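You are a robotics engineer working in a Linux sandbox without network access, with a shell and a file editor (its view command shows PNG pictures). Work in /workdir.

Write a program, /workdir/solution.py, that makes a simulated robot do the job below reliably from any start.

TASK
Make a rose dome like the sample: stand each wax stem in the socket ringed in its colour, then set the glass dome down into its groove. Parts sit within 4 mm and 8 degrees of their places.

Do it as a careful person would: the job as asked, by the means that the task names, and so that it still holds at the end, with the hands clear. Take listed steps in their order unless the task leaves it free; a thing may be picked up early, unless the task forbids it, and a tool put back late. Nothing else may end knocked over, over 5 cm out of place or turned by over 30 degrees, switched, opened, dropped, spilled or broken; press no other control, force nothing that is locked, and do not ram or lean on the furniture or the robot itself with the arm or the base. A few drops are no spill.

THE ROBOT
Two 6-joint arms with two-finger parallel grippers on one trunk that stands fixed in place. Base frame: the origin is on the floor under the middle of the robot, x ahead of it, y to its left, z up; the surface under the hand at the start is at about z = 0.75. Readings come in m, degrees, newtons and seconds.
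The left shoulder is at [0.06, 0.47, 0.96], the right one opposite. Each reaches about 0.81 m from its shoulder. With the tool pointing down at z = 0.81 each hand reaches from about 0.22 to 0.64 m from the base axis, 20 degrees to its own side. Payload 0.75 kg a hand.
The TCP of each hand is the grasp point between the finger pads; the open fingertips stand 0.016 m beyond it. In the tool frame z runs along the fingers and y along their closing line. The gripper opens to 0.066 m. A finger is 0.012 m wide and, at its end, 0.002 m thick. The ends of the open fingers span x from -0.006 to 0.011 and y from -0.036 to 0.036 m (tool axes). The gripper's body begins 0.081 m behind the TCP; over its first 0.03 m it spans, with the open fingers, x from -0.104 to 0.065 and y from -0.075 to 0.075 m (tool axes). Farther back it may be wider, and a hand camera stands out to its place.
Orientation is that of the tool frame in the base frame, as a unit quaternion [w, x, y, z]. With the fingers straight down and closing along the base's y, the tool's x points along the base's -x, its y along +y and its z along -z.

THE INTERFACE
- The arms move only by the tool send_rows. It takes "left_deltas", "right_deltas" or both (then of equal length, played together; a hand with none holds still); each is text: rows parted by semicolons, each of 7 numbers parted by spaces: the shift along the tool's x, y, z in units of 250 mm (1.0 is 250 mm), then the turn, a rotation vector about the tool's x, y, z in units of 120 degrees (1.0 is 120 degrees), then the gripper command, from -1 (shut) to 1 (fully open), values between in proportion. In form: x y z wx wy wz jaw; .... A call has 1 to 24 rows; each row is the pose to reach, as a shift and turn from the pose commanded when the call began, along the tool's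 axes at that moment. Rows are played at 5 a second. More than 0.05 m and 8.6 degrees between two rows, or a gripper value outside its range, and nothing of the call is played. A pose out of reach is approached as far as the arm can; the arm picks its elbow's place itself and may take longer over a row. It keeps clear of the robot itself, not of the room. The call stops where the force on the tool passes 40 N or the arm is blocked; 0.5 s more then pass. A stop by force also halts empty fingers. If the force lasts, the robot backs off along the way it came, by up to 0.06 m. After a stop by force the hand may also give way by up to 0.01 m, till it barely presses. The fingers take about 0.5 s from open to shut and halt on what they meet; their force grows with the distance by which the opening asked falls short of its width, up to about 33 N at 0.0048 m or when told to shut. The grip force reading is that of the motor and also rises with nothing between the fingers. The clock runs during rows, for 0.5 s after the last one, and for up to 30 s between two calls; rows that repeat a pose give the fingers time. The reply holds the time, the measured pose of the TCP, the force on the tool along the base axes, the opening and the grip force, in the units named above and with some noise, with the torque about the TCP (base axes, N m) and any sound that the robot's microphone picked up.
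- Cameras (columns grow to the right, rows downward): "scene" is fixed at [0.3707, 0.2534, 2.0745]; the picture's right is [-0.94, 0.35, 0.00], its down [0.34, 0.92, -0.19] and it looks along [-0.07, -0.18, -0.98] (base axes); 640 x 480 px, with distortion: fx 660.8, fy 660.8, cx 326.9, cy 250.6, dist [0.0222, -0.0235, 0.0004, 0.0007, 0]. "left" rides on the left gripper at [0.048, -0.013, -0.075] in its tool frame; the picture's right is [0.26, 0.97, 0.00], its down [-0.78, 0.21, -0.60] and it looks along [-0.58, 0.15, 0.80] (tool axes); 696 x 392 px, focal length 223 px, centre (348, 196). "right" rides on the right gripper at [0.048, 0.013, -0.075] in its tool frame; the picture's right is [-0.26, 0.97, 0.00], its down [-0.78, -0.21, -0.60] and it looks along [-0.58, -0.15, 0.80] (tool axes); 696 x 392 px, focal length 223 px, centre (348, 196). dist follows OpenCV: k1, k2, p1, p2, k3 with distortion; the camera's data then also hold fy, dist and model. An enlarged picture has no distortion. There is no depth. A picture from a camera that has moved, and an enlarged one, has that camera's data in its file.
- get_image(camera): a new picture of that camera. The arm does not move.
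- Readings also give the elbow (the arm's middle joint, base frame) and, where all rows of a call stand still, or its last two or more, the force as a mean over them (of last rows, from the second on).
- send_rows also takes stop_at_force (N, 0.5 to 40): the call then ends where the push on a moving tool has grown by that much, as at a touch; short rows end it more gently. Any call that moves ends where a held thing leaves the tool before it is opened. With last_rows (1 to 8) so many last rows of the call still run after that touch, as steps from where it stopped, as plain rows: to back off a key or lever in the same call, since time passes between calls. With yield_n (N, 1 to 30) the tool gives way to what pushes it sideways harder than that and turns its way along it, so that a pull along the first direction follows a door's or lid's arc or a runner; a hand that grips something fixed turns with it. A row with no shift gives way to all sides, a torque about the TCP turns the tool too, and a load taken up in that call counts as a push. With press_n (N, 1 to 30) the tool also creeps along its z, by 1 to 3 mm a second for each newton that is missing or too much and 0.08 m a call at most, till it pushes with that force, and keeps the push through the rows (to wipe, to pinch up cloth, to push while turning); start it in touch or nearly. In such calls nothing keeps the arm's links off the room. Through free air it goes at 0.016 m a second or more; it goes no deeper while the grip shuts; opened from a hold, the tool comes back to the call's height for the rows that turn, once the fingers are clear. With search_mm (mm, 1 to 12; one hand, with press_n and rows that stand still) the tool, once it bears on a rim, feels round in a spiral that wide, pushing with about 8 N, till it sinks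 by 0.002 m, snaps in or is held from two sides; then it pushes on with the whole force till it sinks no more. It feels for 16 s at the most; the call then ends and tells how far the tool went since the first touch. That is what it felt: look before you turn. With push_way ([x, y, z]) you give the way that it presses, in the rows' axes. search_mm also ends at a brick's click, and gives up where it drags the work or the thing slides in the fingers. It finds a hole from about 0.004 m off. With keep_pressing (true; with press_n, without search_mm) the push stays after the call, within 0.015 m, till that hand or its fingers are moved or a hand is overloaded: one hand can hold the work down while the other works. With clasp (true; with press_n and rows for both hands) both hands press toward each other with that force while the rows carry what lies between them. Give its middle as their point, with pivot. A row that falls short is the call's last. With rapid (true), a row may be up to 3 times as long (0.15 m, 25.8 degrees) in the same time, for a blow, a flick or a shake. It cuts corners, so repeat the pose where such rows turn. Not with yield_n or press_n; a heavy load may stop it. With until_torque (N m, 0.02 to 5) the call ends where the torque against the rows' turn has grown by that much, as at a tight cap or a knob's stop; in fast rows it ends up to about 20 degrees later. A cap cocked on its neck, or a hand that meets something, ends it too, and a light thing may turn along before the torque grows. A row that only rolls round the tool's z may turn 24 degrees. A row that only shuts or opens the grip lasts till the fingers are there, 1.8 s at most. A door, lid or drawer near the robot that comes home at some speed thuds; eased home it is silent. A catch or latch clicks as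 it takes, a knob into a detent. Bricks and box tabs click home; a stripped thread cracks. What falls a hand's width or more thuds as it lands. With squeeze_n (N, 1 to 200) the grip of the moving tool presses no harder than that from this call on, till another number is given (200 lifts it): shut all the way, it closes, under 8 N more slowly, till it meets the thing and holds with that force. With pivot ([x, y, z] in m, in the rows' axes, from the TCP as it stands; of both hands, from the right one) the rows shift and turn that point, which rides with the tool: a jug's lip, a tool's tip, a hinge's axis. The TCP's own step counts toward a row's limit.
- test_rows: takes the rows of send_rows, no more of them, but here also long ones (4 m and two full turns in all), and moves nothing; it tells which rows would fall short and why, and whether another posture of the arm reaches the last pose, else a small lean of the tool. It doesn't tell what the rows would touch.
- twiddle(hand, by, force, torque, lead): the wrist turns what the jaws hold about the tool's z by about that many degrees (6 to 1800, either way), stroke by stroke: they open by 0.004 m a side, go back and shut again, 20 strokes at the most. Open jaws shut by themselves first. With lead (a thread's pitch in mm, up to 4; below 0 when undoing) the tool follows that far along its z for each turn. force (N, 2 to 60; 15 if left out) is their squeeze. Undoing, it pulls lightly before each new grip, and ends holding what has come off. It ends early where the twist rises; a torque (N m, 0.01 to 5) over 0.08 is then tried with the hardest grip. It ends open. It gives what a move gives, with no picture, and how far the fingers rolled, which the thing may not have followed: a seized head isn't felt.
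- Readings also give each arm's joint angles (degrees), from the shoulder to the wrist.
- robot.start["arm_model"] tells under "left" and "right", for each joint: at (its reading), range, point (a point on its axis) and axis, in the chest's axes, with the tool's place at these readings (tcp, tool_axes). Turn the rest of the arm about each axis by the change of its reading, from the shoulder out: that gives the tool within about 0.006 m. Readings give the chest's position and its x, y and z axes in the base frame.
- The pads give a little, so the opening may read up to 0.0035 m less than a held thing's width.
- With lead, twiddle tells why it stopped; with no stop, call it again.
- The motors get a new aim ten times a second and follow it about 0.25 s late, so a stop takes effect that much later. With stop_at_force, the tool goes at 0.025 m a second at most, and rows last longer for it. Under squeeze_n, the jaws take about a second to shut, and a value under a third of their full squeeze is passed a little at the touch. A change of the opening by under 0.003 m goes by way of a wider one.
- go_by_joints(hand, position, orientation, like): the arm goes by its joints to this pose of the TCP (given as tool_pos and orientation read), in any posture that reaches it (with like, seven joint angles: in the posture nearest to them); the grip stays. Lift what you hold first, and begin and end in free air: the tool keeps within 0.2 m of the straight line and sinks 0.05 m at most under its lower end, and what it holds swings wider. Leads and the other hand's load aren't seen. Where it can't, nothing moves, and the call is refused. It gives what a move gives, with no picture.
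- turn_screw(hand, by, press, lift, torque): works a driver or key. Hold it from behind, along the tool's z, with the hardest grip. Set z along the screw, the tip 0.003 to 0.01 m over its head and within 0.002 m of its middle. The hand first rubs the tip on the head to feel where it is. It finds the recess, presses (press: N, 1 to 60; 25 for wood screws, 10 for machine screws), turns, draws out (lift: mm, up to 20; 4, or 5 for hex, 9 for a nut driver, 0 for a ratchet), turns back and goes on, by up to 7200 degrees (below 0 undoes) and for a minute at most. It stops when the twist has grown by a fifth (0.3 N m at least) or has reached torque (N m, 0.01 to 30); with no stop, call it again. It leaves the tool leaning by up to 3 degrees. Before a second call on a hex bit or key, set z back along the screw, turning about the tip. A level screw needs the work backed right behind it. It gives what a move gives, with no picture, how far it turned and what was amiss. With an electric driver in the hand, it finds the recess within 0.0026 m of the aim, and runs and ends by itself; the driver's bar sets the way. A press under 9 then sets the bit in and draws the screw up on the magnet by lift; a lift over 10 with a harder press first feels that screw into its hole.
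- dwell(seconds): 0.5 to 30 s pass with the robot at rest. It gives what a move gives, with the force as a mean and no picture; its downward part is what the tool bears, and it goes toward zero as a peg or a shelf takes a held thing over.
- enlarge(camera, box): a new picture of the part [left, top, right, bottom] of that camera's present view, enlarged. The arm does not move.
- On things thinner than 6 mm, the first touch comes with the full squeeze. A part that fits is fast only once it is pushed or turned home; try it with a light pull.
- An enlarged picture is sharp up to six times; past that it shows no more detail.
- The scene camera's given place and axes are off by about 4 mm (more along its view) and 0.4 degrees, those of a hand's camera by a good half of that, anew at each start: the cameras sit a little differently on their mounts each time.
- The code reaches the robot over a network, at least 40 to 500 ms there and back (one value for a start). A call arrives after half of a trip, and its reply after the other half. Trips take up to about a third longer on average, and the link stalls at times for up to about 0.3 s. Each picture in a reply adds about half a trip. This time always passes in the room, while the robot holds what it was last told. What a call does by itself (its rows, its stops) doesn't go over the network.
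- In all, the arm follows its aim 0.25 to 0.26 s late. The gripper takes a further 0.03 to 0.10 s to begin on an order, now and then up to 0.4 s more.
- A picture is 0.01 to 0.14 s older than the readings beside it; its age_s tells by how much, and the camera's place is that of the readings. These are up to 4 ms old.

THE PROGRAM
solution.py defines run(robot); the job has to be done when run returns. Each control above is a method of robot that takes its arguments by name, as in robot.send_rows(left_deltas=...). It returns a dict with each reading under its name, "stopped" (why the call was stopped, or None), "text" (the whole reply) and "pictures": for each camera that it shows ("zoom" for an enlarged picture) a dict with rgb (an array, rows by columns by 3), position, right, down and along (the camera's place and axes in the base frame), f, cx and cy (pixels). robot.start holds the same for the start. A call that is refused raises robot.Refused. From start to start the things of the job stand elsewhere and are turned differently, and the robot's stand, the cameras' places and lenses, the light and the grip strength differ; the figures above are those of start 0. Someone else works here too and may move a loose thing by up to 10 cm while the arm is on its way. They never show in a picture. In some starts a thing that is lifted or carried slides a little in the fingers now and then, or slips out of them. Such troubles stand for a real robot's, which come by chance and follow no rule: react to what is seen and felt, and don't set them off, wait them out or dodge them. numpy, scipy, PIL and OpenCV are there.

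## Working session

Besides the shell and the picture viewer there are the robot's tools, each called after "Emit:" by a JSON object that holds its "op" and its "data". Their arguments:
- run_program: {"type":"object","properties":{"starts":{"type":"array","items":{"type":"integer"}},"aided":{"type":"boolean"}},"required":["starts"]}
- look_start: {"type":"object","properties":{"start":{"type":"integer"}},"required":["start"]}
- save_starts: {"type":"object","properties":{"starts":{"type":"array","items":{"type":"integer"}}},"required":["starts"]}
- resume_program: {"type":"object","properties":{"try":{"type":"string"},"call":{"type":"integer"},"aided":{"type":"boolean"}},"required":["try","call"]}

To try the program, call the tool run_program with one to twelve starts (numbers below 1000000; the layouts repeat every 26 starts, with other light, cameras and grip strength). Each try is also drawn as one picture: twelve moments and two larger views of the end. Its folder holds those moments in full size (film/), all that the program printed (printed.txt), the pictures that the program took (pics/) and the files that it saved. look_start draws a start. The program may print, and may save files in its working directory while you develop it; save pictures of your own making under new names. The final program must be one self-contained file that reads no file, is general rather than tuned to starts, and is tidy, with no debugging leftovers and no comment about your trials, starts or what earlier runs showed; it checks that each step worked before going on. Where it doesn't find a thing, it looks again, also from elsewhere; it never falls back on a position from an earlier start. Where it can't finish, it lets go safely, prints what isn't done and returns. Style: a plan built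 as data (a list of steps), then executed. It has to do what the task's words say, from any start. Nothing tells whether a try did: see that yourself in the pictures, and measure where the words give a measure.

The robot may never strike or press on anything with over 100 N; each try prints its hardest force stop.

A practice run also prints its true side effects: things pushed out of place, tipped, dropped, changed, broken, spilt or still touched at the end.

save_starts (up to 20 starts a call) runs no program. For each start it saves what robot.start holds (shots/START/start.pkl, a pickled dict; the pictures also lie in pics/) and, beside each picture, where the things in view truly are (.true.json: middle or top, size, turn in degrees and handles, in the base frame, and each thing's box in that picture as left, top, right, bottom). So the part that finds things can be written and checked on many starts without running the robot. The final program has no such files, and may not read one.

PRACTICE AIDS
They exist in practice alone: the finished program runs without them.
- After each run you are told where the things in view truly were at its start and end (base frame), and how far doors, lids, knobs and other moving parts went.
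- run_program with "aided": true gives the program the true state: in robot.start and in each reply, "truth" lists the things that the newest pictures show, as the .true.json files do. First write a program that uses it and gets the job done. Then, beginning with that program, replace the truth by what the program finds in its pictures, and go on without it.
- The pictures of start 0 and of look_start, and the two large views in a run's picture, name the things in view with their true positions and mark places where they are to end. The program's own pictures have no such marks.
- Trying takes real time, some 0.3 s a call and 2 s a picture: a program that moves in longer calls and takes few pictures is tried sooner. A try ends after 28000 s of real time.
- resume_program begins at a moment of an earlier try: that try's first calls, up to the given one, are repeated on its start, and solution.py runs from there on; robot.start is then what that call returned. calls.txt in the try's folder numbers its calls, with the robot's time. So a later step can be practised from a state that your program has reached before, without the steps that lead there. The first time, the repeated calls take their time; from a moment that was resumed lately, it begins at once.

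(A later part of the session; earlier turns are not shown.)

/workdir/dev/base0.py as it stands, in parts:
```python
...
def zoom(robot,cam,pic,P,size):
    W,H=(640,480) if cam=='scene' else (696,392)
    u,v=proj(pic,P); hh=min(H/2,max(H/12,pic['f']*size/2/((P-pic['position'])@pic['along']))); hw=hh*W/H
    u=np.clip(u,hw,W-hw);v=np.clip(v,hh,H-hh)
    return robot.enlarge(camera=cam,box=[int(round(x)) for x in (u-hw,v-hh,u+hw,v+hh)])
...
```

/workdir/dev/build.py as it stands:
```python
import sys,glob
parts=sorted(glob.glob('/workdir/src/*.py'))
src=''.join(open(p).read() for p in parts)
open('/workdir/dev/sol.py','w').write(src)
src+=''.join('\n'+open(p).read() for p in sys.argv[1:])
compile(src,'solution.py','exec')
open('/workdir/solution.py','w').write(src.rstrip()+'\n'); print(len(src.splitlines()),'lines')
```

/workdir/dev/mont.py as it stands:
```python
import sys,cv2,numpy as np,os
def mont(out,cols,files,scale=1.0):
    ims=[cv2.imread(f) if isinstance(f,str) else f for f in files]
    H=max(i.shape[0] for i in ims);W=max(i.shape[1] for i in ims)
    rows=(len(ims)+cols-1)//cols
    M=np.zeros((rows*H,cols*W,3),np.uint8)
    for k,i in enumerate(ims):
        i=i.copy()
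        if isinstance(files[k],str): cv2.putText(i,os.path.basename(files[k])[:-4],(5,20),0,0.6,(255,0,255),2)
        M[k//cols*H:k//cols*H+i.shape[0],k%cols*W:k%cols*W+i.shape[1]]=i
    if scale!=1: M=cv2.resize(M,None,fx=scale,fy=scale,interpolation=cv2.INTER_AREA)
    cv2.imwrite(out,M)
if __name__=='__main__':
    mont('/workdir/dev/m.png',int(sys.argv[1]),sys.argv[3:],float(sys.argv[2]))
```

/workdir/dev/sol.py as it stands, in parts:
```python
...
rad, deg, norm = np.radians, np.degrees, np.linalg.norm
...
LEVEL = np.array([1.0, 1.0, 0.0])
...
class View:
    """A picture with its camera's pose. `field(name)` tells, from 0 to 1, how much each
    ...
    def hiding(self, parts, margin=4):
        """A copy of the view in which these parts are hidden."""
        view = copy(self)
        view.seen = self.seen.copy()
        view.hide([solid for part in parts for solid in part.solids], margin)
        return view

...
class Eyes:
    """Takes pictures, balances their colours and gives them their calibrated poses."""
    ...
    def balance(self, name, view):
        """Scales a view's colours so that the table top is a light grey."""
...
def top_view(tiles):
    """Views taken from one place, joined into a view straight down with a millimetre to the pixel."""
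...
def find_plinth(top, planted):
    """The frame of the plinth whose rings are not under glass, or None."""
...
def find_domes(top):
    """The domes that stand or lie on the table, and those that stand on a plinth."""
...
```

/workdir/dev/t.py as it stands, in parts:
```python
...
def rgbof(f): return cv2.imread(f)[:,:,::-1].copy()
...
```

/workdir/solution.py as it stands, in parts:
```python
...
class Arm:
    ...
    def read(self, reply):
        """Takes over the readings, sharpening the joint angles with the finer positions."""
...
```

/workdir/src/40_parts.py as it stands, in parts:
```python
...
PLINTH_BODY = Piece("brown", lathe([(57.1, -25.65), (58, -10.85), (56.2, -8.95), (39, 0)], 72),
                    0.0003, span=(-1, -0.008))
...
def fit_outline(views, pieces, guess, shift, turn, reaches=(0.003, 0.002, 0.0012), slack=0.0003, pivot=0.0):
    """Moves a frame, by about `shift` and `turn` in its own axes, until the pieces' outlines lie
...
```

```bash
cd /workdir; python3 dev/build.py; cp solution.py /tmp/solution_clean7.py; rm -rf /tmp/src_bak8; cp -r src /tmp/src_bak8; awk 'length>120{print FILENAME": "FNR}' solution.py; python3 - <<'E'
import ast,re,collections
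s=open('/workdir/solution.py').read(); t=ast.parse(s)
names=collections.Counter(re.findall(r'[A-Za-z_]\w*',s))
d=[n.name for n in ast.walk(t) if isinstance(n,(ast.FunctionDef,ast.ClassDef))]+[x.id for n in t.body if isinstance(n,ast.Assign) for x in ast.walk(n) if isinstance(x,ast.Name) and isinstance(x.ctx,ast.Store)]
print([n for n in d if names[n]<2])
for f in ast.walk(t):
    if isinstance(f,ast.FunctionDef):
        st={x.id for x in ast.walk(f) if isinstance(x,ast.Name) and isinstance(x.ctx,ast.Store)}|{a.arg for a in f.args.args}
        ld={x.id for x in ast.walk(f) if isinstance(x,ast.Name) and isinstance(x.ctx,ast.Load)}
        u=st-ld-{'_','self'}
        if u: print(f.name,u)
import builtins
defined={x.id for x in ast.walk(t) if isinstance(x,ast.Name) and isinstance(x.ctx,ast.Store)}|{a.arg for a in ast.walk(t) if isinstance(a,ast.arg)}|set(d)|{(a.asname or a.name) for a in ast.walk(t) if isinstance(a,ast.alias)}|{h.name for h in ast.walk(t) if isinstance(h,ast.ExceptHandler)}|set(dir(builtins))
print({x.id for x in ast.walk(t) if isinstance(x,ast.Name)}-defined)
E
grep -n "print\|open(\|truth" solution.py
```

```text
2317 lines
[]
set()
2300:            print(f"Setback while trying to {step.goal}: {setback}.")
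2317:    print("Not done: " + "; ".join(undone) + "." if undone else "The rose dome is finished.")
```

Emit:
{"op": "run_program", "data": {"starts": [119,120,121,122,123,124,125,126,127,128,129,130]}}

```text
start 119: the program ran to its end; ended at 911 s after 670 calls; force stops 0; side effects: none; picture: runs/032_start119/film.png
truly, at the start (base frame, m): yellow wax rose stem middle [0.604, 0.366, 0.759], turned -90.0 degrees; pink wax rose stem middle [0.417, 0.463, 0.759], turned 71.0 degrees; red wax rose stem middle [0.612, 0.203, 0.759], turned 166.0 degrees; green leaf sprig middle [0.361, 0.293, 0.756], turned 24.0 degrees; green leaf sprig middle [0.383, 0.101, 0.756], turned -65.0 degrees; green leaf sprig middle [0.455, 0.163, 0.756], turned -161.0 degrees; glass dome middle [0.481, -0.104, 0.833], turned -57.0 degrees; drying block middle [0.46, 0.275, 0.762], turned -90.0 degrees; finished sample middle [0.489, -0.265, 0.838], turned -90.0 degrees; walnut plinth middle [0.495, 0.08, 0.764], turned -90.0 degrees; warming plate middle [0.788, 0.363, 0.804], turned -88.0 degrees; warming plate cord middle [0.699, -0.14, 0.757]
truly, at the end (base frame, m): yellow wax rose stem middle [0.484, 0.097, 0.795], turned 16.0 degrees; pink wax rose stem middle [0.485, 0.063, 0.806], turned 48.0 degrees; red wax rose stem middle [0.512, 0.081, 0.817], turned 125.0 degrees; green leaf sprig middle [0.467, 0.079, 0.791], turned -96.0 degrees; green leaf sprig middle [0.508, 0.103, 0.791], turned -79.0 degrees; green leaf sprig middle [0.508, 0.056, 0.791], turned -80.0 degrees; glass dome middle [0.494, 0.081, 0.843], turned -38.0 degrees
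truly, parts that move: fan button slides from 0 (shut) to 2 (open) mm: -0 at the start, -0 to -0 on the way, -0 at the end; fan rotor turns from 0 (shut) to 360 (open) degrees: 0 at the start, 0 to 0 on the way, 0 at the end; top drawer unit drawer slides from 0 (shut) to 535 (open) mm: 0 at the start, 0 to 0 on the way, 0 at the end; dial turns from 0 (shut) to 355 (open) degrees: 0 at the start, 0 to 0 on the way, 0 at the end; sprung tweezer leaf turns from 0 (shut) to 6 (open) degrees: -0 at the start, -0 to -0 on the way, -0 at the end
The rose dome is finished.

start 120: the program ran to its end; ended at 1267 s after 824 calls; force stops 0; side effects: none; picture: runs/032_start120/film.png
truly, at the start (base frame, m): yellow wax rose stem middle [0.272, 0.0, 0.759], turned 161.0 degrees; pink wax rose stem middle [0.265, 0.225, 0.759], turned 18.0 degrees; red wax rose stem middle [0.42, -0.194, 0.759], turned 6.0 degrees; green leaf sprig middle [0.54, 0.189, 0.756], turned 144.0 degrees; green leaf sprig middle [0.553, 0.052, 0.756], turned 166.0 degrees; green leaf sprig middle [0.487, 0.307, 0.756], turned -7.0 degrees; glass dome middle [0.329, -0.207, 0.833], turned 98.0 degrees; walnut plinth middle [0.395, -0.02, 0.764], turned -90.0 degrees; drying block middle [0.36, 0.175, 0.762], turned -90.0 degrees; finished sample middle [0.389, -0.365, 0.838], turned -90.0 degrees; warming plate cord middle [0.599, -0.24, 0.757]; fan button middle [0.704, 0.041, 0.779], slid to -0.0 (shut 0.0, open 0.002); dial middle [0.7, -0.39, 0.798], turned to 0.0 degrees (shut 0.0, open 355.0); blue hand fan middle [0.725, 0.047, 0.768], turned -74.0 degrees; kitchen timer middle [0.7, -0.39, 0.767], turned -90.0 degrees; warming plate middle [0.688, 0.263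, 0.804], turned -88.0 degrees
truly, at the end (base frame, m): yellow wax rose stem middle [0.385, -0.003, 0.795], turned 20.0 degrees; pink wax rose stem middle [0.386, -0.037, 0.806], turned 68.0 degrees; red wax rose stem middle [0.415, -0.019, 0.817], turned 148.0 degrees; green leaf sprig middle [0.407, -0.046, 0.791], turned -133.0 degrees; green leaf sprig middle [0.407, 0.001, 0.791], turned -145.0 degrees; green leaf sprig middle [0.371, -0.02, 0.791], turned 18.0 degrees; glass dome middle [0.395, -0.021, 0.843], turned 99.0 degrees; finished sample middle [0.389, -0.365, 0.838], turned -90.0 degrees
truly, parts that move: fan button slides from 0 (shut) to 2 (open) mm: -0 at the start, -0 to -0 on the way, -0 at the end; dial turns from 0 (shut) to 355 (open) degrees: 0 at the start, 0 to 0 on the way, 0 at the end; fan rotor turns from 0 (shut) to 360 (open) degrees: 0 at the start, 0 to 0 on the way, 0 at the end; hot plate knob turns from 0 (shut) to 240 (open) degrees: 0 at the start, 0 to 0 on the way, 0 at the end; top drawer unit drawer slides from 0 (shut) to 535 (open) mm: 0 at the start, 0 to 0 on the way, 0 at the end; wick case lid turns from 0 (shut) to 125 (open) degrees: -0 at the start, -0 to -0 on the way, -0 at the end
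Setback while trying to stand the red rose in its socket: the red stem has shifted in the fingers.
The rose dome is finished.

start 121: the program ran to its end; ended at 1196 s after 771 calls; force stops 0; side effects: none; picture: runs/032_start121/film.png
truly, at the start (base frame, m): yellow wax rose stem middle [0.512, 0.119, 0.759], turned 67.0 degrees; pink wax rose stem middle [0.276, 0.136, 0.759], turned 134.0 degrees; red wax rose stem middle [0.411, 0.162, 0.779], turned -62.0 degrees; green leaf sprig middle [0.247, 0.221, 0.756], turned -20.0 degrees; green leaf sprig middle [0.289, 0.031, 0.756], turned 86.0 degrees; green leaf sprig middle [0.486, -0.13, 0.756], turned 153.0 degrees; glass dome middle [0.321, -0.222, 0.833], turned -81.0 degrees; drying block middle [0.365, 0.165, 0.762], turned -90.0 degrees; walnut plinth middle [0.395, -0.02, 0.764], turned -90.0 degrees; finished sample middle [0.389, -0.365, 0.838], turned -90.0 degrees; warming plate cord middle [0.599, -0.24, 0.757]; warming plate middle [0.688, 0.263, 0.804], turned -88.0 degrees; fan button middle [0.704, 0.041, 0.779], slid to -0.0 (shut 0.0, open 0.002)
truly, at the end (base frame, m): yellow wax rose stem middle [0.388, -0.005, 0.795], turned 35.0 degrees; pink wax rose stem middle [0.385, -0.04, 0.806], turned 131.0 degrees; red wax rose stem middle [0.418, -0.021, 0.817], turned -64.0 degrees; green leaf sprig middle [0.412, 0.0, 0.791], turned -41.0 degrees; green leaf sprig middle [0.369, -0.023, 0.791], turned -97.0 degrees; green leaf sprig middle [0.41, -0.044, 0.791], turned 53.0 degrees; glass dome middle [0.397, -0.022, 0.843], turned -81.0 degrees; finished sample middle [0.389, -0.365, 0.838], turned -90.0 degrees
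truly, parts that move: fan button slides from 0 (shut) to 2 (open) mm: -0 at the start, -0 to -0 on the way, -0 at the end; fan rotor turns from 0 (shut) to 360 (open) degrees: 0 at the start, 0 to 0 on the way, 0 at the end; dial turns from 0 (shut) to 355 (open) degrees: 0 at the start, 0 to 0 on the way, 0 at the end; wick case lid turns from 0 (shut) to 125 (open) degrees: -0 at the start, -0 to -0 on the way, -0 at the end; top drawer unit drawer slides from 0 (shut) to 535 (open) mm: 0 at the start, 0 to 0 on the way, 0 at the end
Setback while trying to stand the red rose in its socket: it does not show in its socket from here.
Setback while trying to stand the yellow rose in its socket: it does not show in its socket from here.
The rose dome is finished.

start 122: the program ran to its end; ended at 1130 s after 735 calls; force stops 0; side effects: none; picture: runs/032_start122/film.png
truly, at the start (base frame, m): yellow wax rose stem middle [0.33, -0.034, 0.759], turned 117.0 degrees; pink wax rose stem middle [0.543, -0.094, 0.759], turned 171.0 degrees; red wax rose stem middle [0.533, 0.233, 0.759], turned 26.0 degrees; green leaf sprig middle [0.331, 0.129, 0.756], turned 139.0 degrees; green leaf sprig middle [0.308, 0.235, 0.756], turned 29.0 degrees; green leaf sprig middle [0.316, 0.052, 0.756], turned -14.0 degrees; glass dome middle [0.36, -0.213, 0.833], turned -26.0 degrees; drying block middle [0.41, 0.175, 0.762], turned -90.0 degrees; walnut plinth middle [0.445, -0.02, 0.764], turned -90.0 degrees; finished sample middle [0.439, -0.365, 0.838], turned -90.0 degrees; warming plate cord middle [0.649, -0.24, 0.757]; warming plate middle [0.738, 0.263, 0.804], turned -88.0 degrees
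truly, at the end (base frame, m): yellow wax rose stem middle [0.435, -0.003, 0.795], turned 68.0 degrees; pink wax rose stem middle [0.436, -0.037, 0.806], turned 84.0 degrees; red wax rose stem middle [0.463, -0.02, 0.817], turned 89.0 degrees; green leaf sprig middle [0.418, -0.022, 0.791], turned -77.0 degrees; green leaf sprig middle [0.458, 0.002, 0.791], turned -89.0 degrees; green leaf sprig middle [0.46, -0.044, 0.791], turned -30.0 degrees; glass dome middle [0.445, -0.019, 0.843], turned -25.0 degrees; finished sample middle [0.439, -0.365, 0.838], turned -90.0 degrees
truly, parts that move: fan button slides from 0 (shut) to 2 (open) mm: -0 at the start, -0 to -0 on the way, -0 at the end; fan rotor turns from 0 (shut) to 360 (open) degrees: 0 at the start, 0 to 0 on the way, 0 at the end; dial turns from 0 (shut) to 355 (open) degrees: 0 at the start, 0 to 0 on the way, 0 at the end; top drawer unit drawer slides from 0 (shut) to 535 (open) mm: 0 at the start, 0 to 0 on the way, 0 at the end; hot plate knob turns from 0 (shut) to 240 (open) degrees: 0 at the start, 0 to 0 on the way, 0 at the end; sprung tweezer leaf turns from 0 (shut) to 6 (open) degrees: -0 at the start, -0 to -0 on the way, -0 at the end; wick case lid turns from 0 (shut) to 125 (open) degrees: -0 at the start, -0 to -0 on the way, -0 at the end; middle drawer unit drawer slides from 0 (shut) to 535 (open) mm: 0 at the start, 0 to 0 on the way, 0 at the end
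Setback while trying to stand the yellow rose in its socket: it does not show in its socket from here.
The rose dome is finished.

start 123: the program ran to its end; ended at 1217 s after 692 calls; force stops 0; side effects: none; picture: runs/032_start123/film.png
truly, at the start (base frame, m): yellow wax rose stem middle [0.322, 0.311, 0.759], turned 175.0 degrees; pink wax rose stem middle [0.477, 0.277, 0.778], turned 176.0 degrees; red wax rose stem middle [0.497, -0.101, 0.759], turned -83.0 degrees; green leaf sprig middle [0.56, 0.162, 0.756], turned -148.0 degrees; green leaf sprig middle [0.33, 0.008, 0.756], turned -35.0 degrees; green leaf sprig middle [0.291, 0.186, 0.753], turned 51.0 degrees; glass dome middle [0.358, -0.152, 0.833], turned -77.0 degrees; finished sample middle [0.439, -0.315, 0.838], turned -90.0 degrees; drying block middle [0.426, 0.242, 0.762], turned -88.0 degrees; walnut plinth middle [0.445, 0.03, 0.764], turned -90.0 degrees; warming plate cord middle [0.649, -0.19, 0.757]
truly, at the end (base frame, m): yellow wax rose stem middle [0.434, 0.048, 0.795], turned 59.0 degrees; pink wax rose stem middle [0.434, 0.012, 0.806], turned -57.0 degrees; red wax rose stem middle [0.466, 0.032, 0.817], turned 108.0 degrees; green leaf sprig middle [0.419, 0.031, 0.791], turned -12.0 degrees; green leaf sprig middle [0.456, 0.007, 0.791], turned -160.0 degrees; green leaf sprig middle [0.459, 0.055, 0.791], turned 14.0 degrees; glass dome middle [0.445, 0.031, 0.843], turned -77.0 degrees
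truly, parts that move: fan button slides from 0 (shut) to 2 (open) mm: -0 at the start, -0 to -0 on the way, -0 at the end; fan rotor turns from 0 (shut) to 360 (open) degrees: 0 at the start, 0 to 0 on the way, 0 at the end; dial turns from 0 (shut) to 355 (open) degrees: 0 at the start, 0 to 0 on the way, 0 at the end; top drawer unit drawer slides from 0 (shut) to 535 (open) mm: 0 at the start, 0 to 0 on the way, 0 at the end; wick case lid turns from 0 (shut) to 125 (open) degrees: -0 at the start, -0 to -0 on the way, -0 at the end; sprung tweezer leaf turns from 0 (shut) to 6 (open) degrees: -0 at the start, -0 to -0 on the way, -0 at the end
The rose dome is finished.

start 124: the program ran to its end; ended at 1325 s after 695 calls; force stops 0; side effects: none; picture: runs/032_start124/film.png
truly, at the start (base frame, m): yellow wax rose stem middle [0.569, -0.024, 0.759], turned -52.0 degrees; pink wax rose stem middle [0.299, 0.074, 0.757], turned 58.0 degrees; red wax rose stem middle [0.329, 0.239, 0.759], turned -19.0 degrees; green leaf sprig middle [0.335, -0.05, 0.756], turned 3.0 degrees; green leaf sprig middle [0.356, 0.373, 0.756], turned -60.0 degrees; green leaf sprig middle [0.557, 0.146, 0.756], turned 82.0 degrees; glass dome middle [0.444, -0.189, 0.833], turned -63.0 degrees; drying block middle [0.41, 0.175, 0.762], turned -90.0 degrees; walnut plinth middle [0.445, -0.02, 0.764], turned -90.0 degrees; finished sample middle [0.439, -0.365, 0.838], turned -90.0 degrees
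truly, at the end (base frame, m): yellow wax rose stem middle [0.435, -0.003, 0.795], turned -23.0 degrees; pink wax rose stem middle [0.436, -0.037, 0.806], turned 32.0 degrees; red wax rose stem middle [0.467, -0.021, 0.817], turned -135.0 degrees; green leaf sprig middle [0.46, 0.002, 0.791], turned -55.0 degrees; green leaf sprig middle [0.459, -0.045, 0.791], turned -72.0 degrees; green leaf sprig middle [0.42, -0.021, 0.791], turned -28.0 degrees; glass dome middle [0.445, -0.02, 0.843], turned -64.0 degrees; finished sample middle [0.439, -0.365, 0.838], turned -90.0 degrees
truly, parts that move: fan button slides from 0 (shut) to 2 (open) mm: -0 at the start, -0 to -0 on the way, -0 at the end; fan rotor turns from 0 (shut) to 360 (open) degrees: 0 at the start, 0 to 0 on the way, 0 at the end; dial turns from 0 (shut) to 355 (open) degrees: 0 at the start, 0 to 0 on the way, 0 at the end; top drawer unit drawer slides from 0 (shut) to 535 (open) mm: 0 at the start, 0 to 0 on the way, 0 at the end; wick case lid turns from 0 (shut) to 125 (open) degrees: -0 at the start, -0 to -0 on the way, -0 at the end; sprung tweezer leaf turns from 0 (shut) to 6 (open) degrees: -0 at the start, -0 to -0 on the way, -0 at the end
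The rose dome is finished.

start 125: the program ran to its end; ended at 1353 s after 802 calls; force stops 0; side effects: none; picture: runs/032_start125/film.png
truly, at the start (base frame, m): yellow wax rose stem middle [0.309, 0.302, 0.759], turned -80.0 degrees; pink wax rose stem middle [0.303, -0.034, 0.769], turned -74.0 degrees; red wax rose stem middle [0.268, 0.131, 0.759], turned -5.0 degrees; green leaf sprig middle [0.348, -0.101, 0.756], turned 3.0 degrees; green leaf sprig middle [0.531, 0.011, 0.756], turned -150.0 degrees; green leaf sprig middle [0.27, 0.226, 0.756], turned -16.0 degrees; glass dome middle [0.338, -0.216, 0.833], turned 29.0 degrees; drying block middle [0.36, 0.175, 0.762], turned -90.0 degrees; walnut plinth middle [0.395, -0.02, 0.764], turned -90.0 degrees; finished sample middle [0.389, -0.365, 0.838], turned -90.0 degrees; warming plate middle [0.688, 0.263, 0.804], turned -88.0 degrees; warming plate cord middle [0.599, -0.24, 0.757]; fan button middle [0.704, 0.041, 0.779], slid to -0.0 (shut 0.0, open 0.002)
truly, at the end (base frame, m): yellow wax rose stem middle [0.385, -0.003, 0.795], turned -14.0 degrees; pink wax rose stem middle [0.387, -0.037, 0.806], turned 76.0 degrees; red wax rose stem middle [0.414, -0.019, 0.817], turned 138.0 degrees; green leaf sprig middle [0.371, -0.02, 0.791], turned 11.0 degrees; green leaf sprig middle [0.41, 0.002, 0.791], turned -57.0 degrees; green leaf sprig middle [0.408, -0.046, 0.791], turned -102.0 degrees; glass dome middle [0.395, -0.02, 0.843], turned 29.0 degrees; finished sample middle [0.389, -0.365, 0.838], turned -90.0 degrees
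truly, parts that move: fan button slides from 0 (shut) to 2 (open) mm: -0 at the start, -0 to -0 on the way, -0 at the end; fan rotor turns from 0 (shut) to 360 (open) degrees: 0 at the start, 0 to 0 on the way, 0 at the end; dial turns from 0 (shut) to 355 (open) degrees: 0 at the start, 0 to 0 on the way, 0 at the end; top drawer unit drawer slides from 0 (shut) to 535 (open) mm: 0 at the start, 0 to 0 on the way, 0 at the end; sprung tweezer leaf turns from 0 (shut) to 6 (open) degrees: -0 at the start, -0 to -0 on the way, -0 at the end; wick case lid turns from 0 (shut) to 125 (open) degrees: -0 at the start, -0 to -0 on the way, -0 at the end; hot plate knob turns from 0 (shut) to 240 (open) degrees: 0 at the start, 0 to 0 on the way, 0 at the end
The rose dome is finished.

start 126: the program ran to its end; ended at 1097 s after 667 calls; force stops 0; side effects: none; picture: runs/032_start126/film.png
truly, at the start (base frame, m): yellow wax rose stem middle [0.325, 0.342, 0.759], turned 80.0 degrees; pink wax rose stem middle [0.531, 0.113, 0.759], turned -16.0 degrees; red wax rose stem middle [0.266, 0.2, 0.759], turned -158.0 degrees; green leaf sprig middle [0.27, 0.018, 0.756], turned -2.0 degrees; green leaf sprig middle [0.483, 0.328, 0.756], turned -107.0 degrees; green leaf sprig middle [0.332, -0.119, 0.756], turned -149.0 degrees; glass dome middle [0.488, -0.176, 0.833], turned -97.0 degrees; walnut plinth middle [0.395, -0.02, 0.764], turned -90.0 degrees; drying block middle [0.36, 0.175, 0.762], turned -90.0 degrees; warming plate middle [0.688, 0.263, 0.804], turned -88.0 degrees; white wax petal middle [0.641, 0.621, 0.77], turned -73.0 degrees; finished sample middle [0.389, -0.365, 0.838], turned -90.0 degrees; grey petal veiner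 middle [0.704, 0.485, 0.764], turned -83.0 degrees; white petal veiner middle [0.641, 0.621, 0.76], turned -73.0 degrees; fan button middle [0.704, 0.041, 0.779], slid to -0.0 (shut 0.0, open 0.002); warming plate cord middle [0.599, -0.24, 0.757]
truly, at the end (base frame, m): yellow wax rose stem middle [0.385, -0.004, 0.795], turned 15.0 degrees; pink wax rose stem middle [0.384, -0.038, 0.806], turned 26.0 degrees; red wax rose stem middle [0.416, -0.019, 0.817], turned 55.0 degrees; green leaf sprig middle [0.41, -0.045, 0.791], turned -43.0 degrees; green leaf sprig middle [0.37, -0.019, 0.791], turned 19.0 degrees; green leaf sprig middle [0.409, 0.005, 0.791], turned 69.0 degrees; glass dome middle [0.395, -0.02, 0.843], turned -97.0 degrees; finished sample middle [0.389, -0.365, 0.838], turned -90.0 degrees
truly, parts that move: fan button slides from 0 (shut) to 2 (open) mm: -0 at the start, -0 to -0 on the way, -0 at the end; fan rotor turns from 0 (shut) to 360 (open) degrees: 0 at the start, 0 to 0 on the way, 0 at the end; sprung tweezer leaf turns from 0 (shut) to 6 (open) degrees: -0 at the start, -0 to -0 on the way, -0 at the end; dial turns from 0 (shut) to 355 (open) degrees: 0 at the start, 0 to 0 on the way, 0 at the end; top drawer unit drawer slides from 0 (shut) to 535 (open) mm: 0 at the start, 0 to 0 on the way, 0 at the end; wick case lid turns from 0 (shut) to 125 (open) degrees: -0 at the start, -0 to -0 on the way, -0 at the end
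The rose dome is finished.

start 127: the program ran to its end; ended at 1189 s after 760 calls; force stops 0; side effects: none; picture: runs/032_start127/film.png
truly, at the start (base frame, m): yellow wax rose stem middle [0.52, 0.179, 0.773], turned 113.0 degrees; pink wax rose stem middle [0.581, 0.111, 0.759], turned -48.0 degrees; red wax rose stem middle [0.545, 0.321, 0.759], turned 131.0 degrees; green leaf sprig middle [0.344, 0.057, 0.756], turned 13.0 degrees; green leaf sprig middle [0.341, 0.156, 0.758], turned 30.0 degrees; green leaf sprig middle [0.638, 0.031, 0.756], turned -132.0 degrees; glass dome middle [0.543, -0.217, 0.833], turned -125.0 degrees; walnut plinth middle [0.495, -0.02, 0.764], turned -90.0 degrees; drying block middle [0.459, 0.143, 0.762], turned -91.0 degrees; finished sample middle [0.489, -0.365, 0.838], turned -90.0 degrees
truly, at the end (base frame, m): yellow wax rose stem middle [0.485, -0.004, 0.795], turned -158.0 degrees; pink wax rose stem middle [0.486, -0.038, 0.806], turned 57.0 degrees; red wax rose stem middle [0.514, -0.018, 0.817], turned 108.0 degrees; green leaf sprig middle [0.508, -0.046, 0.791], turned -88.0 degrees; green leaf sprig middle [0.507, 0.002, 0.791], turned -126.0 degrees; green leaf sprig middle [0.469, -0.019, 0.791], turned 21.0 degrees; glass dome middle [0.495, -0.021, 0.843], turned -122.0 degrees
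truly, parts that move: fan button slides from 0 (shut) to 2 (open) mm: -0 at the start, -0 to -0 on the way, -0 at the end; fan rotor turns from 0 (shut) to 360 (open) degrees: 0 at the start, 0 to 0 on the way, 0 at the end; dial turns from 0 (shut) to 355 (open) degrees: 0 at the start, 0 to 0 on the way, 0 at the end; top drawer unit drawer slides from 0 (shut) to 535 (open) mm: 0 at the start, 0 to 0 on the way, 0 at the end; sprung tweezer leaf turns from 0 (shut) to 6 (open) degrees: -0 at the start, -0 to -0 on the way, -0 at the end
Setback while trying to stand the front sprig in its socket: the left arm was stopped in row 2 (left hand): the held thing left the tool; the commanded pose is now the measured one.
Setback while trying to stand the yellow rose in its socket: it does not show in its socket from here.
The rose dome is finished.

start 128: the program ran to its end; ended at 1274 s after 743 calls; force stops 0; side effects: none; picture: runs/032_start128/film.png
truly, at the start (base frame, m): yellow wax rose stem middle [0.583, 0.39, 0.759], turned -179.0 degrees; pink wax rose stem middle [0.391, 0.351, 0.759], turned 82.0 degrees; red wax rose stem middle [0.411, -0.146, 0.759], turned 7.0 degrees; green leaf sprig middle [0.371, -0.032, 0.756], turned 31.0 degrees; green leaf sprig middle [0.633, 0.141, 0.756], turned -179.0 degrees; green leaf sprig middle [0.388, 0.086, 0.756], turned -151.0 degrees; glass dome middle [0.537, -0.139, 0.833], turned -45.0 degrees; drying block middle [0.46, 0.225, 0.762], turned -90.0 degrees; walnut plinth middle [0.495, 0.03, 0.764], turned -90.0 degrees; finished sample middle [0.489, -0.315, 0.838], turned -90.0 degrees
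truly, at the end (base frame, m): yellow wax rose stem middle [0.485, 0.046, 0.795], turned 43.0 degrees; pink wax rose stem middle [0.486, 0.013, 0.806], turned 56.0 degrees; red wax rose stem middle [0.515, 0.03, 0.817], turned -42.0 degrees; green leaf sprig middle [0.51, 0.005, 0.791], turned -48.0 degrees; green leaf sprig middle [0.467, 0.028, 0.791], turned -99.0 degrees; green leaf sprig middle [0.508, 0.051, 0.791], turned -100.0 degrees; glass dome middle [0.496, 0.03, 0.843], turned -25.0 degrees
truly, parts that move: fan button slides from 0 (shut) to 2 (open) mm: -0 at the start, -0 to -0 on the way, -0 at the end; fan rotor turns from 0 (shut) to 360 (open) degrees: 0 at the start, 0 to 0 on the way, 0 at the end; dial turns from 0 (shut) to 355 (open) degrees: 0 at the start, 0 to 0 on the way, 0 at the end; top drawer unit drawer slides from 0 (shut) to 535 (open) mm: 0 at the start, 0 to 0 on the way, 0 at the end; middle drawer unit drawer slides from 0 (shut) to 535 (open) mm: 0 at the start, 0 to 0 on the way, 0 at the end; wick case lid turns from 0 (shut) to 125 (open) degrees: -0 at the start, -0 to -0 on the way, -0 at the end; hot plate knob turns from 0 (shut) to 240 (open) degrees: 0 at the start, 0 to 0 on the way, 0 at the end; sprung tweezer leaf turns from 0 (shut) to 6 (open) degrees: -0 at the start, -0 to -0 on the way, -0 at the end
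The rose dome is finished.

start 129: the program ran to its end; ended at 1345 s after 845 calls; force stops 0; side effects: none; picture: runs/032_start129/film.png
truly, at the start (base frame, m): yellow wax rose stem middle [0.308, 0.291, 0.759], turned 131.0 degrees; pink wax rose stem middle [0.329, 0.374, 0.759], turned 58.0 degrees; red wax rose stem middle [0.299, -0.011, 0.759], turned -177.0 degrees; green leaf sprig middle [0.247, -0.024, 0.756], turned -18.0 degrees; green leaf sprig middle [0.496, 0.089, 0.756], turned 175.0 degrees; green leaf sprig middle [0.51, 0.01, 0.756], turned -8.0 degrees; glass dome middle [0.37, -0.218, 0.833], turned -43.0 degrees; walnut plinth middle [0.395, -0.02, 0.764], turned -90.0 degrees; drying block middle [0.36, 0.175, 0.762], turned -90.0 degrees; finished sample middle [0.389, -0.365, 0.838], turned -90.0 degrees
truly, at the end (base frame, m): yellow wax rose stem middle [0.385, -0.001, 0.795], turned 89.0 degrees; pink wax rose stem middle [0.384, -0.036, 0.806], turned 40.0 degrees; red wax rose stem middle [0.413, -0.02, 0.817], turned 56.0 degrees; green leaf sprig middle [0.41, 0.002, 0.791], turned -48.0 degrees; green leaf sprig middle [0.407, -0.045, 0.791], turned -121.0 degrees; green leaf sprig middle [0.37, -0.019, 0.791], turned 16.0 degrees; glass dome middle [0.395, -0.019, 0.843], turned -43.0 degrees; finished sample middle [0.389, -0.365, 0.838], turned -90.0 degrees
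truly, parts that move: fan button slides from 0 (shut) to 2 (open) mm: -0 at the start, -0 to -0 on the way, -0 at the end; fan rotor turns from 0 (shut) to 360 (open) degrees: 0 at the start, 0 to 0 on the way, 0 at the end; dial turns from 0 (shut) to 355 (open) degrees: 0 at the start, 0 to 0 on the way, 0 at the end; sprung tweezer leaf turns from 0 (shut) to 6 (open) degrees: -0 at the start, -0 to -0 on the way, -0 at the end; top drawer unit drawer slides from 0 (shut) to 535 (open) mm: 0 at the start, 0 to 0 on the way, 0 at the end; wick case lid turns from 0 (shut) to 125 (open) degrees: -0 at the start, -0 to -0 on the way, -0 at the end
Setback while trying to stand the red rose in its socket: it does not show in its socket from here.
Setback while trying to stand the yellow rose in its socket: the yellow stem has shifted in the fingers.
Setback while trying to stand the yellow rose in its socket: the left arm was stopped in row 6 (left hand): the held thing left the tool; the commanded pose is now the measured one.
The rose dome is finished.

start 130: the program ran to its end; ended at 1361 s after 743 calls; force stops 0; side effects: none; picture: runs/032_start130/film.png
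truly, at the start (base frame, m): yellow wax rose stem middle [0.356, -0.127, 0.759], turned -51.0 degrees; pink wax rose stem middle [0.541, 0.234, 0.759], turned -103.0 degrees; red wax rose stem middle [0.315, 0.259, 0.758], turned -53.0 degrees; green leaf sprig middle [0.308, 0.124, 0.756], turned -14.0 degrees; green leaf sprig middle [0.334, -0.032, 0.756], turned -17.0 degrees; green leaf sprig middle [0.345, 0.019, 0.756], turned 133.0 degrees; glass dome middle [0.491, -0.17, 0.833], turned 146.0 degrees; finished sample middle [0.439, -0.365, 0.838], turned -90.0 degrees; drying block middle [0.41, 0.175, 0.762], turned -90.0 degrees; walnut plinth middle [0.445, -0.02, 0.764], turned -90.0 degrees; warming plate cord middle [0.649, -0.24, 0.757]
truly, at the end (base frame, m): yellow wax rose stem middle [0.433, -0.003, 0.795], turned -22.0 degrees; pink wax rose stem middle [0.436, -0.037, 0.806], turned 46.0 degrees; red wax rose stem middle [0.466, -0.02, 0.817], turned 109.0 degrees; green leaf sprig middle [0.46, -0.043, 0.791], turned -5.0 degrees; green leaf sprig middle [0.418, -0.018, 0.791], turned 79.0 degrees; green leaf sprig middle [0.46, 0.003, 0.791], turned -13.0 degrees; glass dome middle [0.444, -0.02, 0.843], turned 147.0 degrees; finished sample middle [0.439, -0.365, 0.838], turned -90.0 degrees
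truly, parts that move: fan button slides from 0 (shut) to 2 (open) mm: -0 at the start, -0 to -0 on the way, -0 at the end; fan rotor turns from 0 (shut) to 360 (open) degrees: 0 at the start, 0 to 0 on the way, 0 at the end; dial turns from 0 (shut) to 355 (open) degrees: 0 at the start, 0 to 0 on the way, 0 at the end; top drawer unit drawer slides from 0 (shut) to 535 (open) mm: 0 at the start, 0 to 0 on the way, 0 at the end; sprung tweezer leaf turns from 0 (shut) to 6 (open) degrees: -0 at the start, -0 to -0 on the way, -0 at the end; hot plate knob turns from 0 (shut) to 240 (open) degrees: 0 at the start, 0 to 0 on the way, 0 at the end
The rose dome is finished.
```

```bash
cd /workdir; ls runs/032_start119 runs/032_start119/film; cat > dev/final.py <<'E'
import numpy as np
D={119:((495,80),[(484,97,795),(485,63,806),(512,81,817),(467,79,791),(508,103,791),(508,56,791),(494,81,843)]),
120:((395,-20),[(385,-3,795),(386,-37,806),(415,-19,817),(407,-46,791),(407,1,791),(371,-20,791),(395,-21,843)]),
121:((395,-20),[(388,-5,795),(385,-40,806),(418,-21,817),(412,0,791),(369,-23,791),(410,-44,791),(397,-22,843)]),
122:((445,-20),[(435,-3,795),(436,-37,806),(463,-20,817),(418,-22,791),(458,2,791),(460,-44,791),(445,-19,843)]),
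123:((445,30),[(434,48,795),(434,12,806),(466,32,817),(419,31,791),(456,7,791),(459,55,791),(445,31,843)]),
124:((445,-20),[(435,-3,795),(436,-37,806),(467,-21,817),(460,2,791),(459,-45,791),(420,-21,791),(445,-20,843)]),
125:((395,-20),[(385,-3,795),(387,-37,806),(414,-19,817),(371,-20,791),(410,2,791),(408,-46,791),(395,-20,843)]),
126:((395,-20),[(385,-4,795),(384,-38,806),(416,-19,817),(410,-45,791),(370,-19,791),(409,5,791),(395,-20,843)]),
127:((495,-20),[(485,-4,795),(486,-38,806),(514,-18,817),(508,-46,791),(507,2,791),(469,-19,791),(495,-21,843)]),
128:((495,30),[(485,46,795),(486,13,806),(515,30,817),(510,5,791),(467,28,791),(508,51,791),(496,30,843)]),
129:((395,-20),[(385,-1,795),(384,-36,806),(413,-20,817),(410,2,791),(407,-45,791),(370,-19,791),(395,-19,843)]),
130:((445,-20),[(433,-3,795),(436,-37,806),(466,-20,817),(460,-43,791),(418,-18,791),(460,3,791),(444,-20,843)])}
S=[(13.5,23.4,791),(13.5,-23.4,791),(-27,0,791)]
P=[[(-10,17.3,795)],[(-10,-17.3,806)],[(20,0,817)],S,S,S,[(0,0,843)]]
for k,(p,e) in D.items():
    d=[[np.linalg.norm(np.subtract(x,np.add(o,(*p,0)))) for o in O] for x,O in zip(e,P)]
    print(k,np.round([min(x) for x in d],1),sorted(int(np.argmin(x)) for x in d[3:6]))
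E
python3 dev/final.py
```

```text
runs/032_start119:
calls.txt
film
film.png
pics
printed.txt
solution.py

runs/032_start119/film:
00_0s.png
01_41s.png
02_64s.png
03_101s.png
04_155s.png
05_225s.png
06_293s.png
07_405s.png
08_561s.png
09_730s.png
10_812s.png
11_911s.png
119 [1.  0.3 3.2 1.4 0.6 0.8 1.4] [0, 1, 2]
120 [0.3 1.  1.  3.  2.8 3.  1. ] [0, 1, 2]
121 [3.8 2.7 3.2 4.9 3.2 1.6 2.8] [0, 1, 2]
122 [0.3 1.  2.  2.  1.5 1.6 1. ] [0, 1, 2]
123 [1.2 1.2 2.2 1.4 2.5 1.7 1. ] [0, 1, 2]
124 [0.3 1.  2.2 2.1 1.7 2.2 0. ] [0, 1, 2]
125 [0.3 2.  1.4 3.  2.1 2.6 0. ] [0, 1, 2]
126 [1.3 1.2 1.4 2.2 2.2 1.7 0. ] [0, 1, 2]
127 [1.3 1.2 2.2 2.6 2.1 1.4 1. ] [0, 1, 2]
128 [1.3 1.  0.  2.2 2.2 2.5 1. ] [0, 1, 2]
129 [1.7 1.6 2.  2.1 2.2 2.2 1. ] [0, 1, 2]
130 [2.  1.  1.  1.6 2.  1.6 1. ] [0, 1, 2]
```

View /workdir/runs/032_start129/film.png

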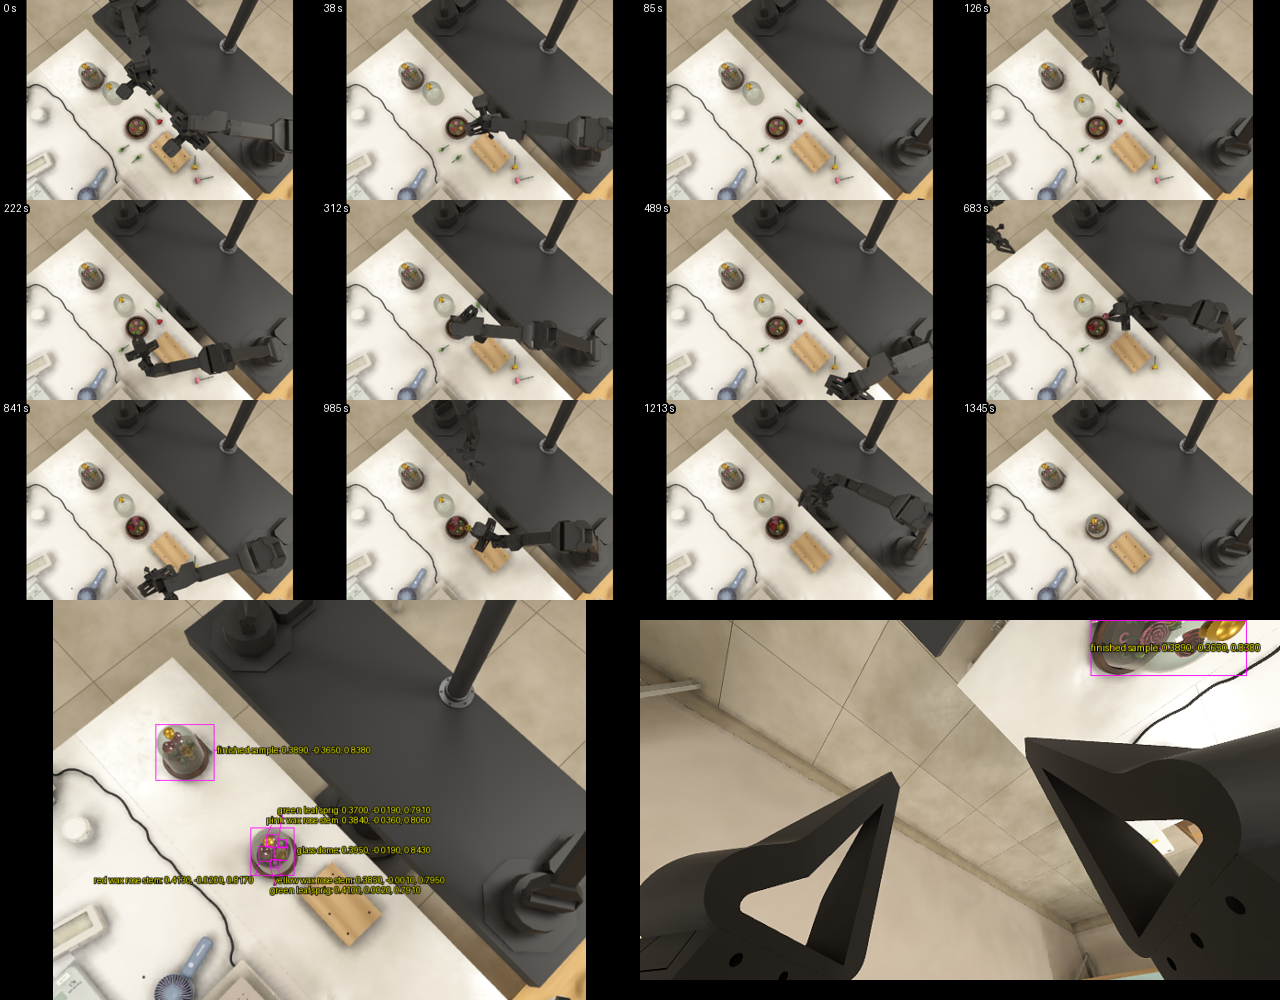

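```bash
cd /workdir; ls runs/032_start121/pics | wc -l; ls runs/032_start121/pics | head -12; ls runs/032_start121/pics | tail -8; grep -n "scene" runs/032_start121/calls.txt | cut -c1-160 | sed -n '1,4p;$p'; tail -22 runs/032_start121/calls.txt | cut -c1-130; f=$(ls runs/032_start121/pics/*zoom.json | head -1); cat $f
```

```text
404
000_left.json
000_left.png
000_right.json
000_right.png
000_scene.json
000_scene.png
008_zoom.json
008_zoom.png
009_zoom.json
009_zoom.png
011_zoom.json
011_zoom.png
808_zoom.json
808_zoom.png
810_zoom.json
810_zoom.png
816_zoom.json
816_zoom.png
818_zoom.json
818_zoom.png
748 1169.1 s go_by_joints
749 1171.1 s go_by_joints
750 1172.8 s go_by_joints
751 1174.8 s go_by_joints
752 1176.0 s dwell
753 1176.1 s enlarge
754 1177.6 s dwell
755 1177.7 s enlarge
756 1179.2 s go_by_joints
757 1180.6 s go_by_joints
758 1182.7 s go_by_joints
759 1184.6 s go_by_joints
760 1185.8 s dwell
761 1185.8 s enlarge
762 1187.3 s dwell
763 1187.5 s enlarge
764 1189.2 s dwell
765 1190.3 s dwell
766 1191.1 s go_by_joints
767 1191.9 s go_by_joints
768 1193.9 s go_by_joints
769 1195.9 s go_by_joints
{"position": [0.168, 0.2221, 1.6875], "right": [-0.8991, -0.4376, 0.0], "down": [-0.4198, 0.8625, -0.2827], "along": [0.1237, -0.2542, -0.9592], "f": 1178.2, "cx": 622.3, "cy": 477.2, "age_s": 0.086}
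```

```bash
cd /workdir; cat > dev/b4.py <<'E'
exec(open('/workdir/dev/t.py').read())
# plinth's place in each scene survey of a clean try
np.set_printoptions(precision=1)
for run in sys.argv[1:]:
    d='runs/032_start%s/pics/'%run; s=json.load(open(d+'000_scene.json')); s['rgb']=rgbof(d+'000_scene.png')
    class Rb: start={'pictures':{'scene':s}}
    eyes=Eyes(Rb,{})
    fs=[f for f in sorted(glob.glob(d+'*zoom.json'),key=lambda f:int(os.path.basename(f).split('_')[0])) if json.load(open(f))['position']==s['position']]
    out=[]; first=None
    for k in range(0,len(fs),4):
        tiles=[]
        for f in fs[k:k+4]:
            p=json.load(open(f)); v=View(rgbof(f[:-4]+'png').astype(np.float32),eyes.scene_pose,p['f'],p['cx'],p['cy']); eyes.balance('scene',v); tiles.append(v)
        top=top_view(tiles)
        if first is None: first=find_plinth(top.hiding(find_domes(top)[1]),set())
        out.append(fit_outline([top],[PLINTH_BODY],first,0.005*LEVEL,0,(0.006,0.003,0.002),slack=0).frame[:2,3])
    print(run,' '.join('(%.1f,%.1f)'%tuple(1000*(o-out[0])) for o in out[2:]),flush=True)
E
OMP_NUM_THREADS=1 python3 dev/b4.py 121 119 129
```

```text
121 (-0.0,0.1) (-0.0,0.1) (0.2,0.2) (1.9,-1.3) (2.2,-1.5) (2.2,-1.5) (1.9,-1.2) (1.9,-1.2) (1.7,-1.5) (1.7,-1.4) (1.7,-1.5) (1.7,-1.5) (1.7,-1.5)
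119 (-0.0,0.0) (-0.0,0.1) (-0.1,0.1) (-0.1,0.1) (-1.0,0.9) (-1.1,1.0) (-1.2,1.1) (-1.2,1.1) (-1.2,1.1)
129 (-0.0,-0.0) (-0.0,-0.0) (0.0,-0.0) (0.0,-0.1) (0.0,-0.1) (-0.0,0.1) (-0.0,0.1) (-0.2,0.3) (-0.2,0.3) (-0.2,0.3) (-0.2,0.3) (-0.2,0.3) (-0.0,0.3) (-0.1,0.3)
```

```bash
cd /workdir; cat > dev/b5.py <<'E'
import glob,os,cv2,numpy as np
ims=[]
for k in range(119,131):
    fs=sorted(glob.glob(f'/workdir/runs/032_start{k}/pics/*zoom.png'),key=lambda f:int(os.path.basename(f).split('_')[0]))
    im=cv2.resize(cv2.imread(fs[-1]),(522,294),interpolation=cv2.INTER_AREA); cv2.putText(im,str(k),(5,22),0,.7,(255,0,255),2); ims.append(im)
cv2.imwrite('/workdir/dev/ends032.png',np.vstack([np.hstack(ims[i:i+3]) for i in range(0,12,3)]))
E
python3 dev/b5.py
```

```text
(no output)
```

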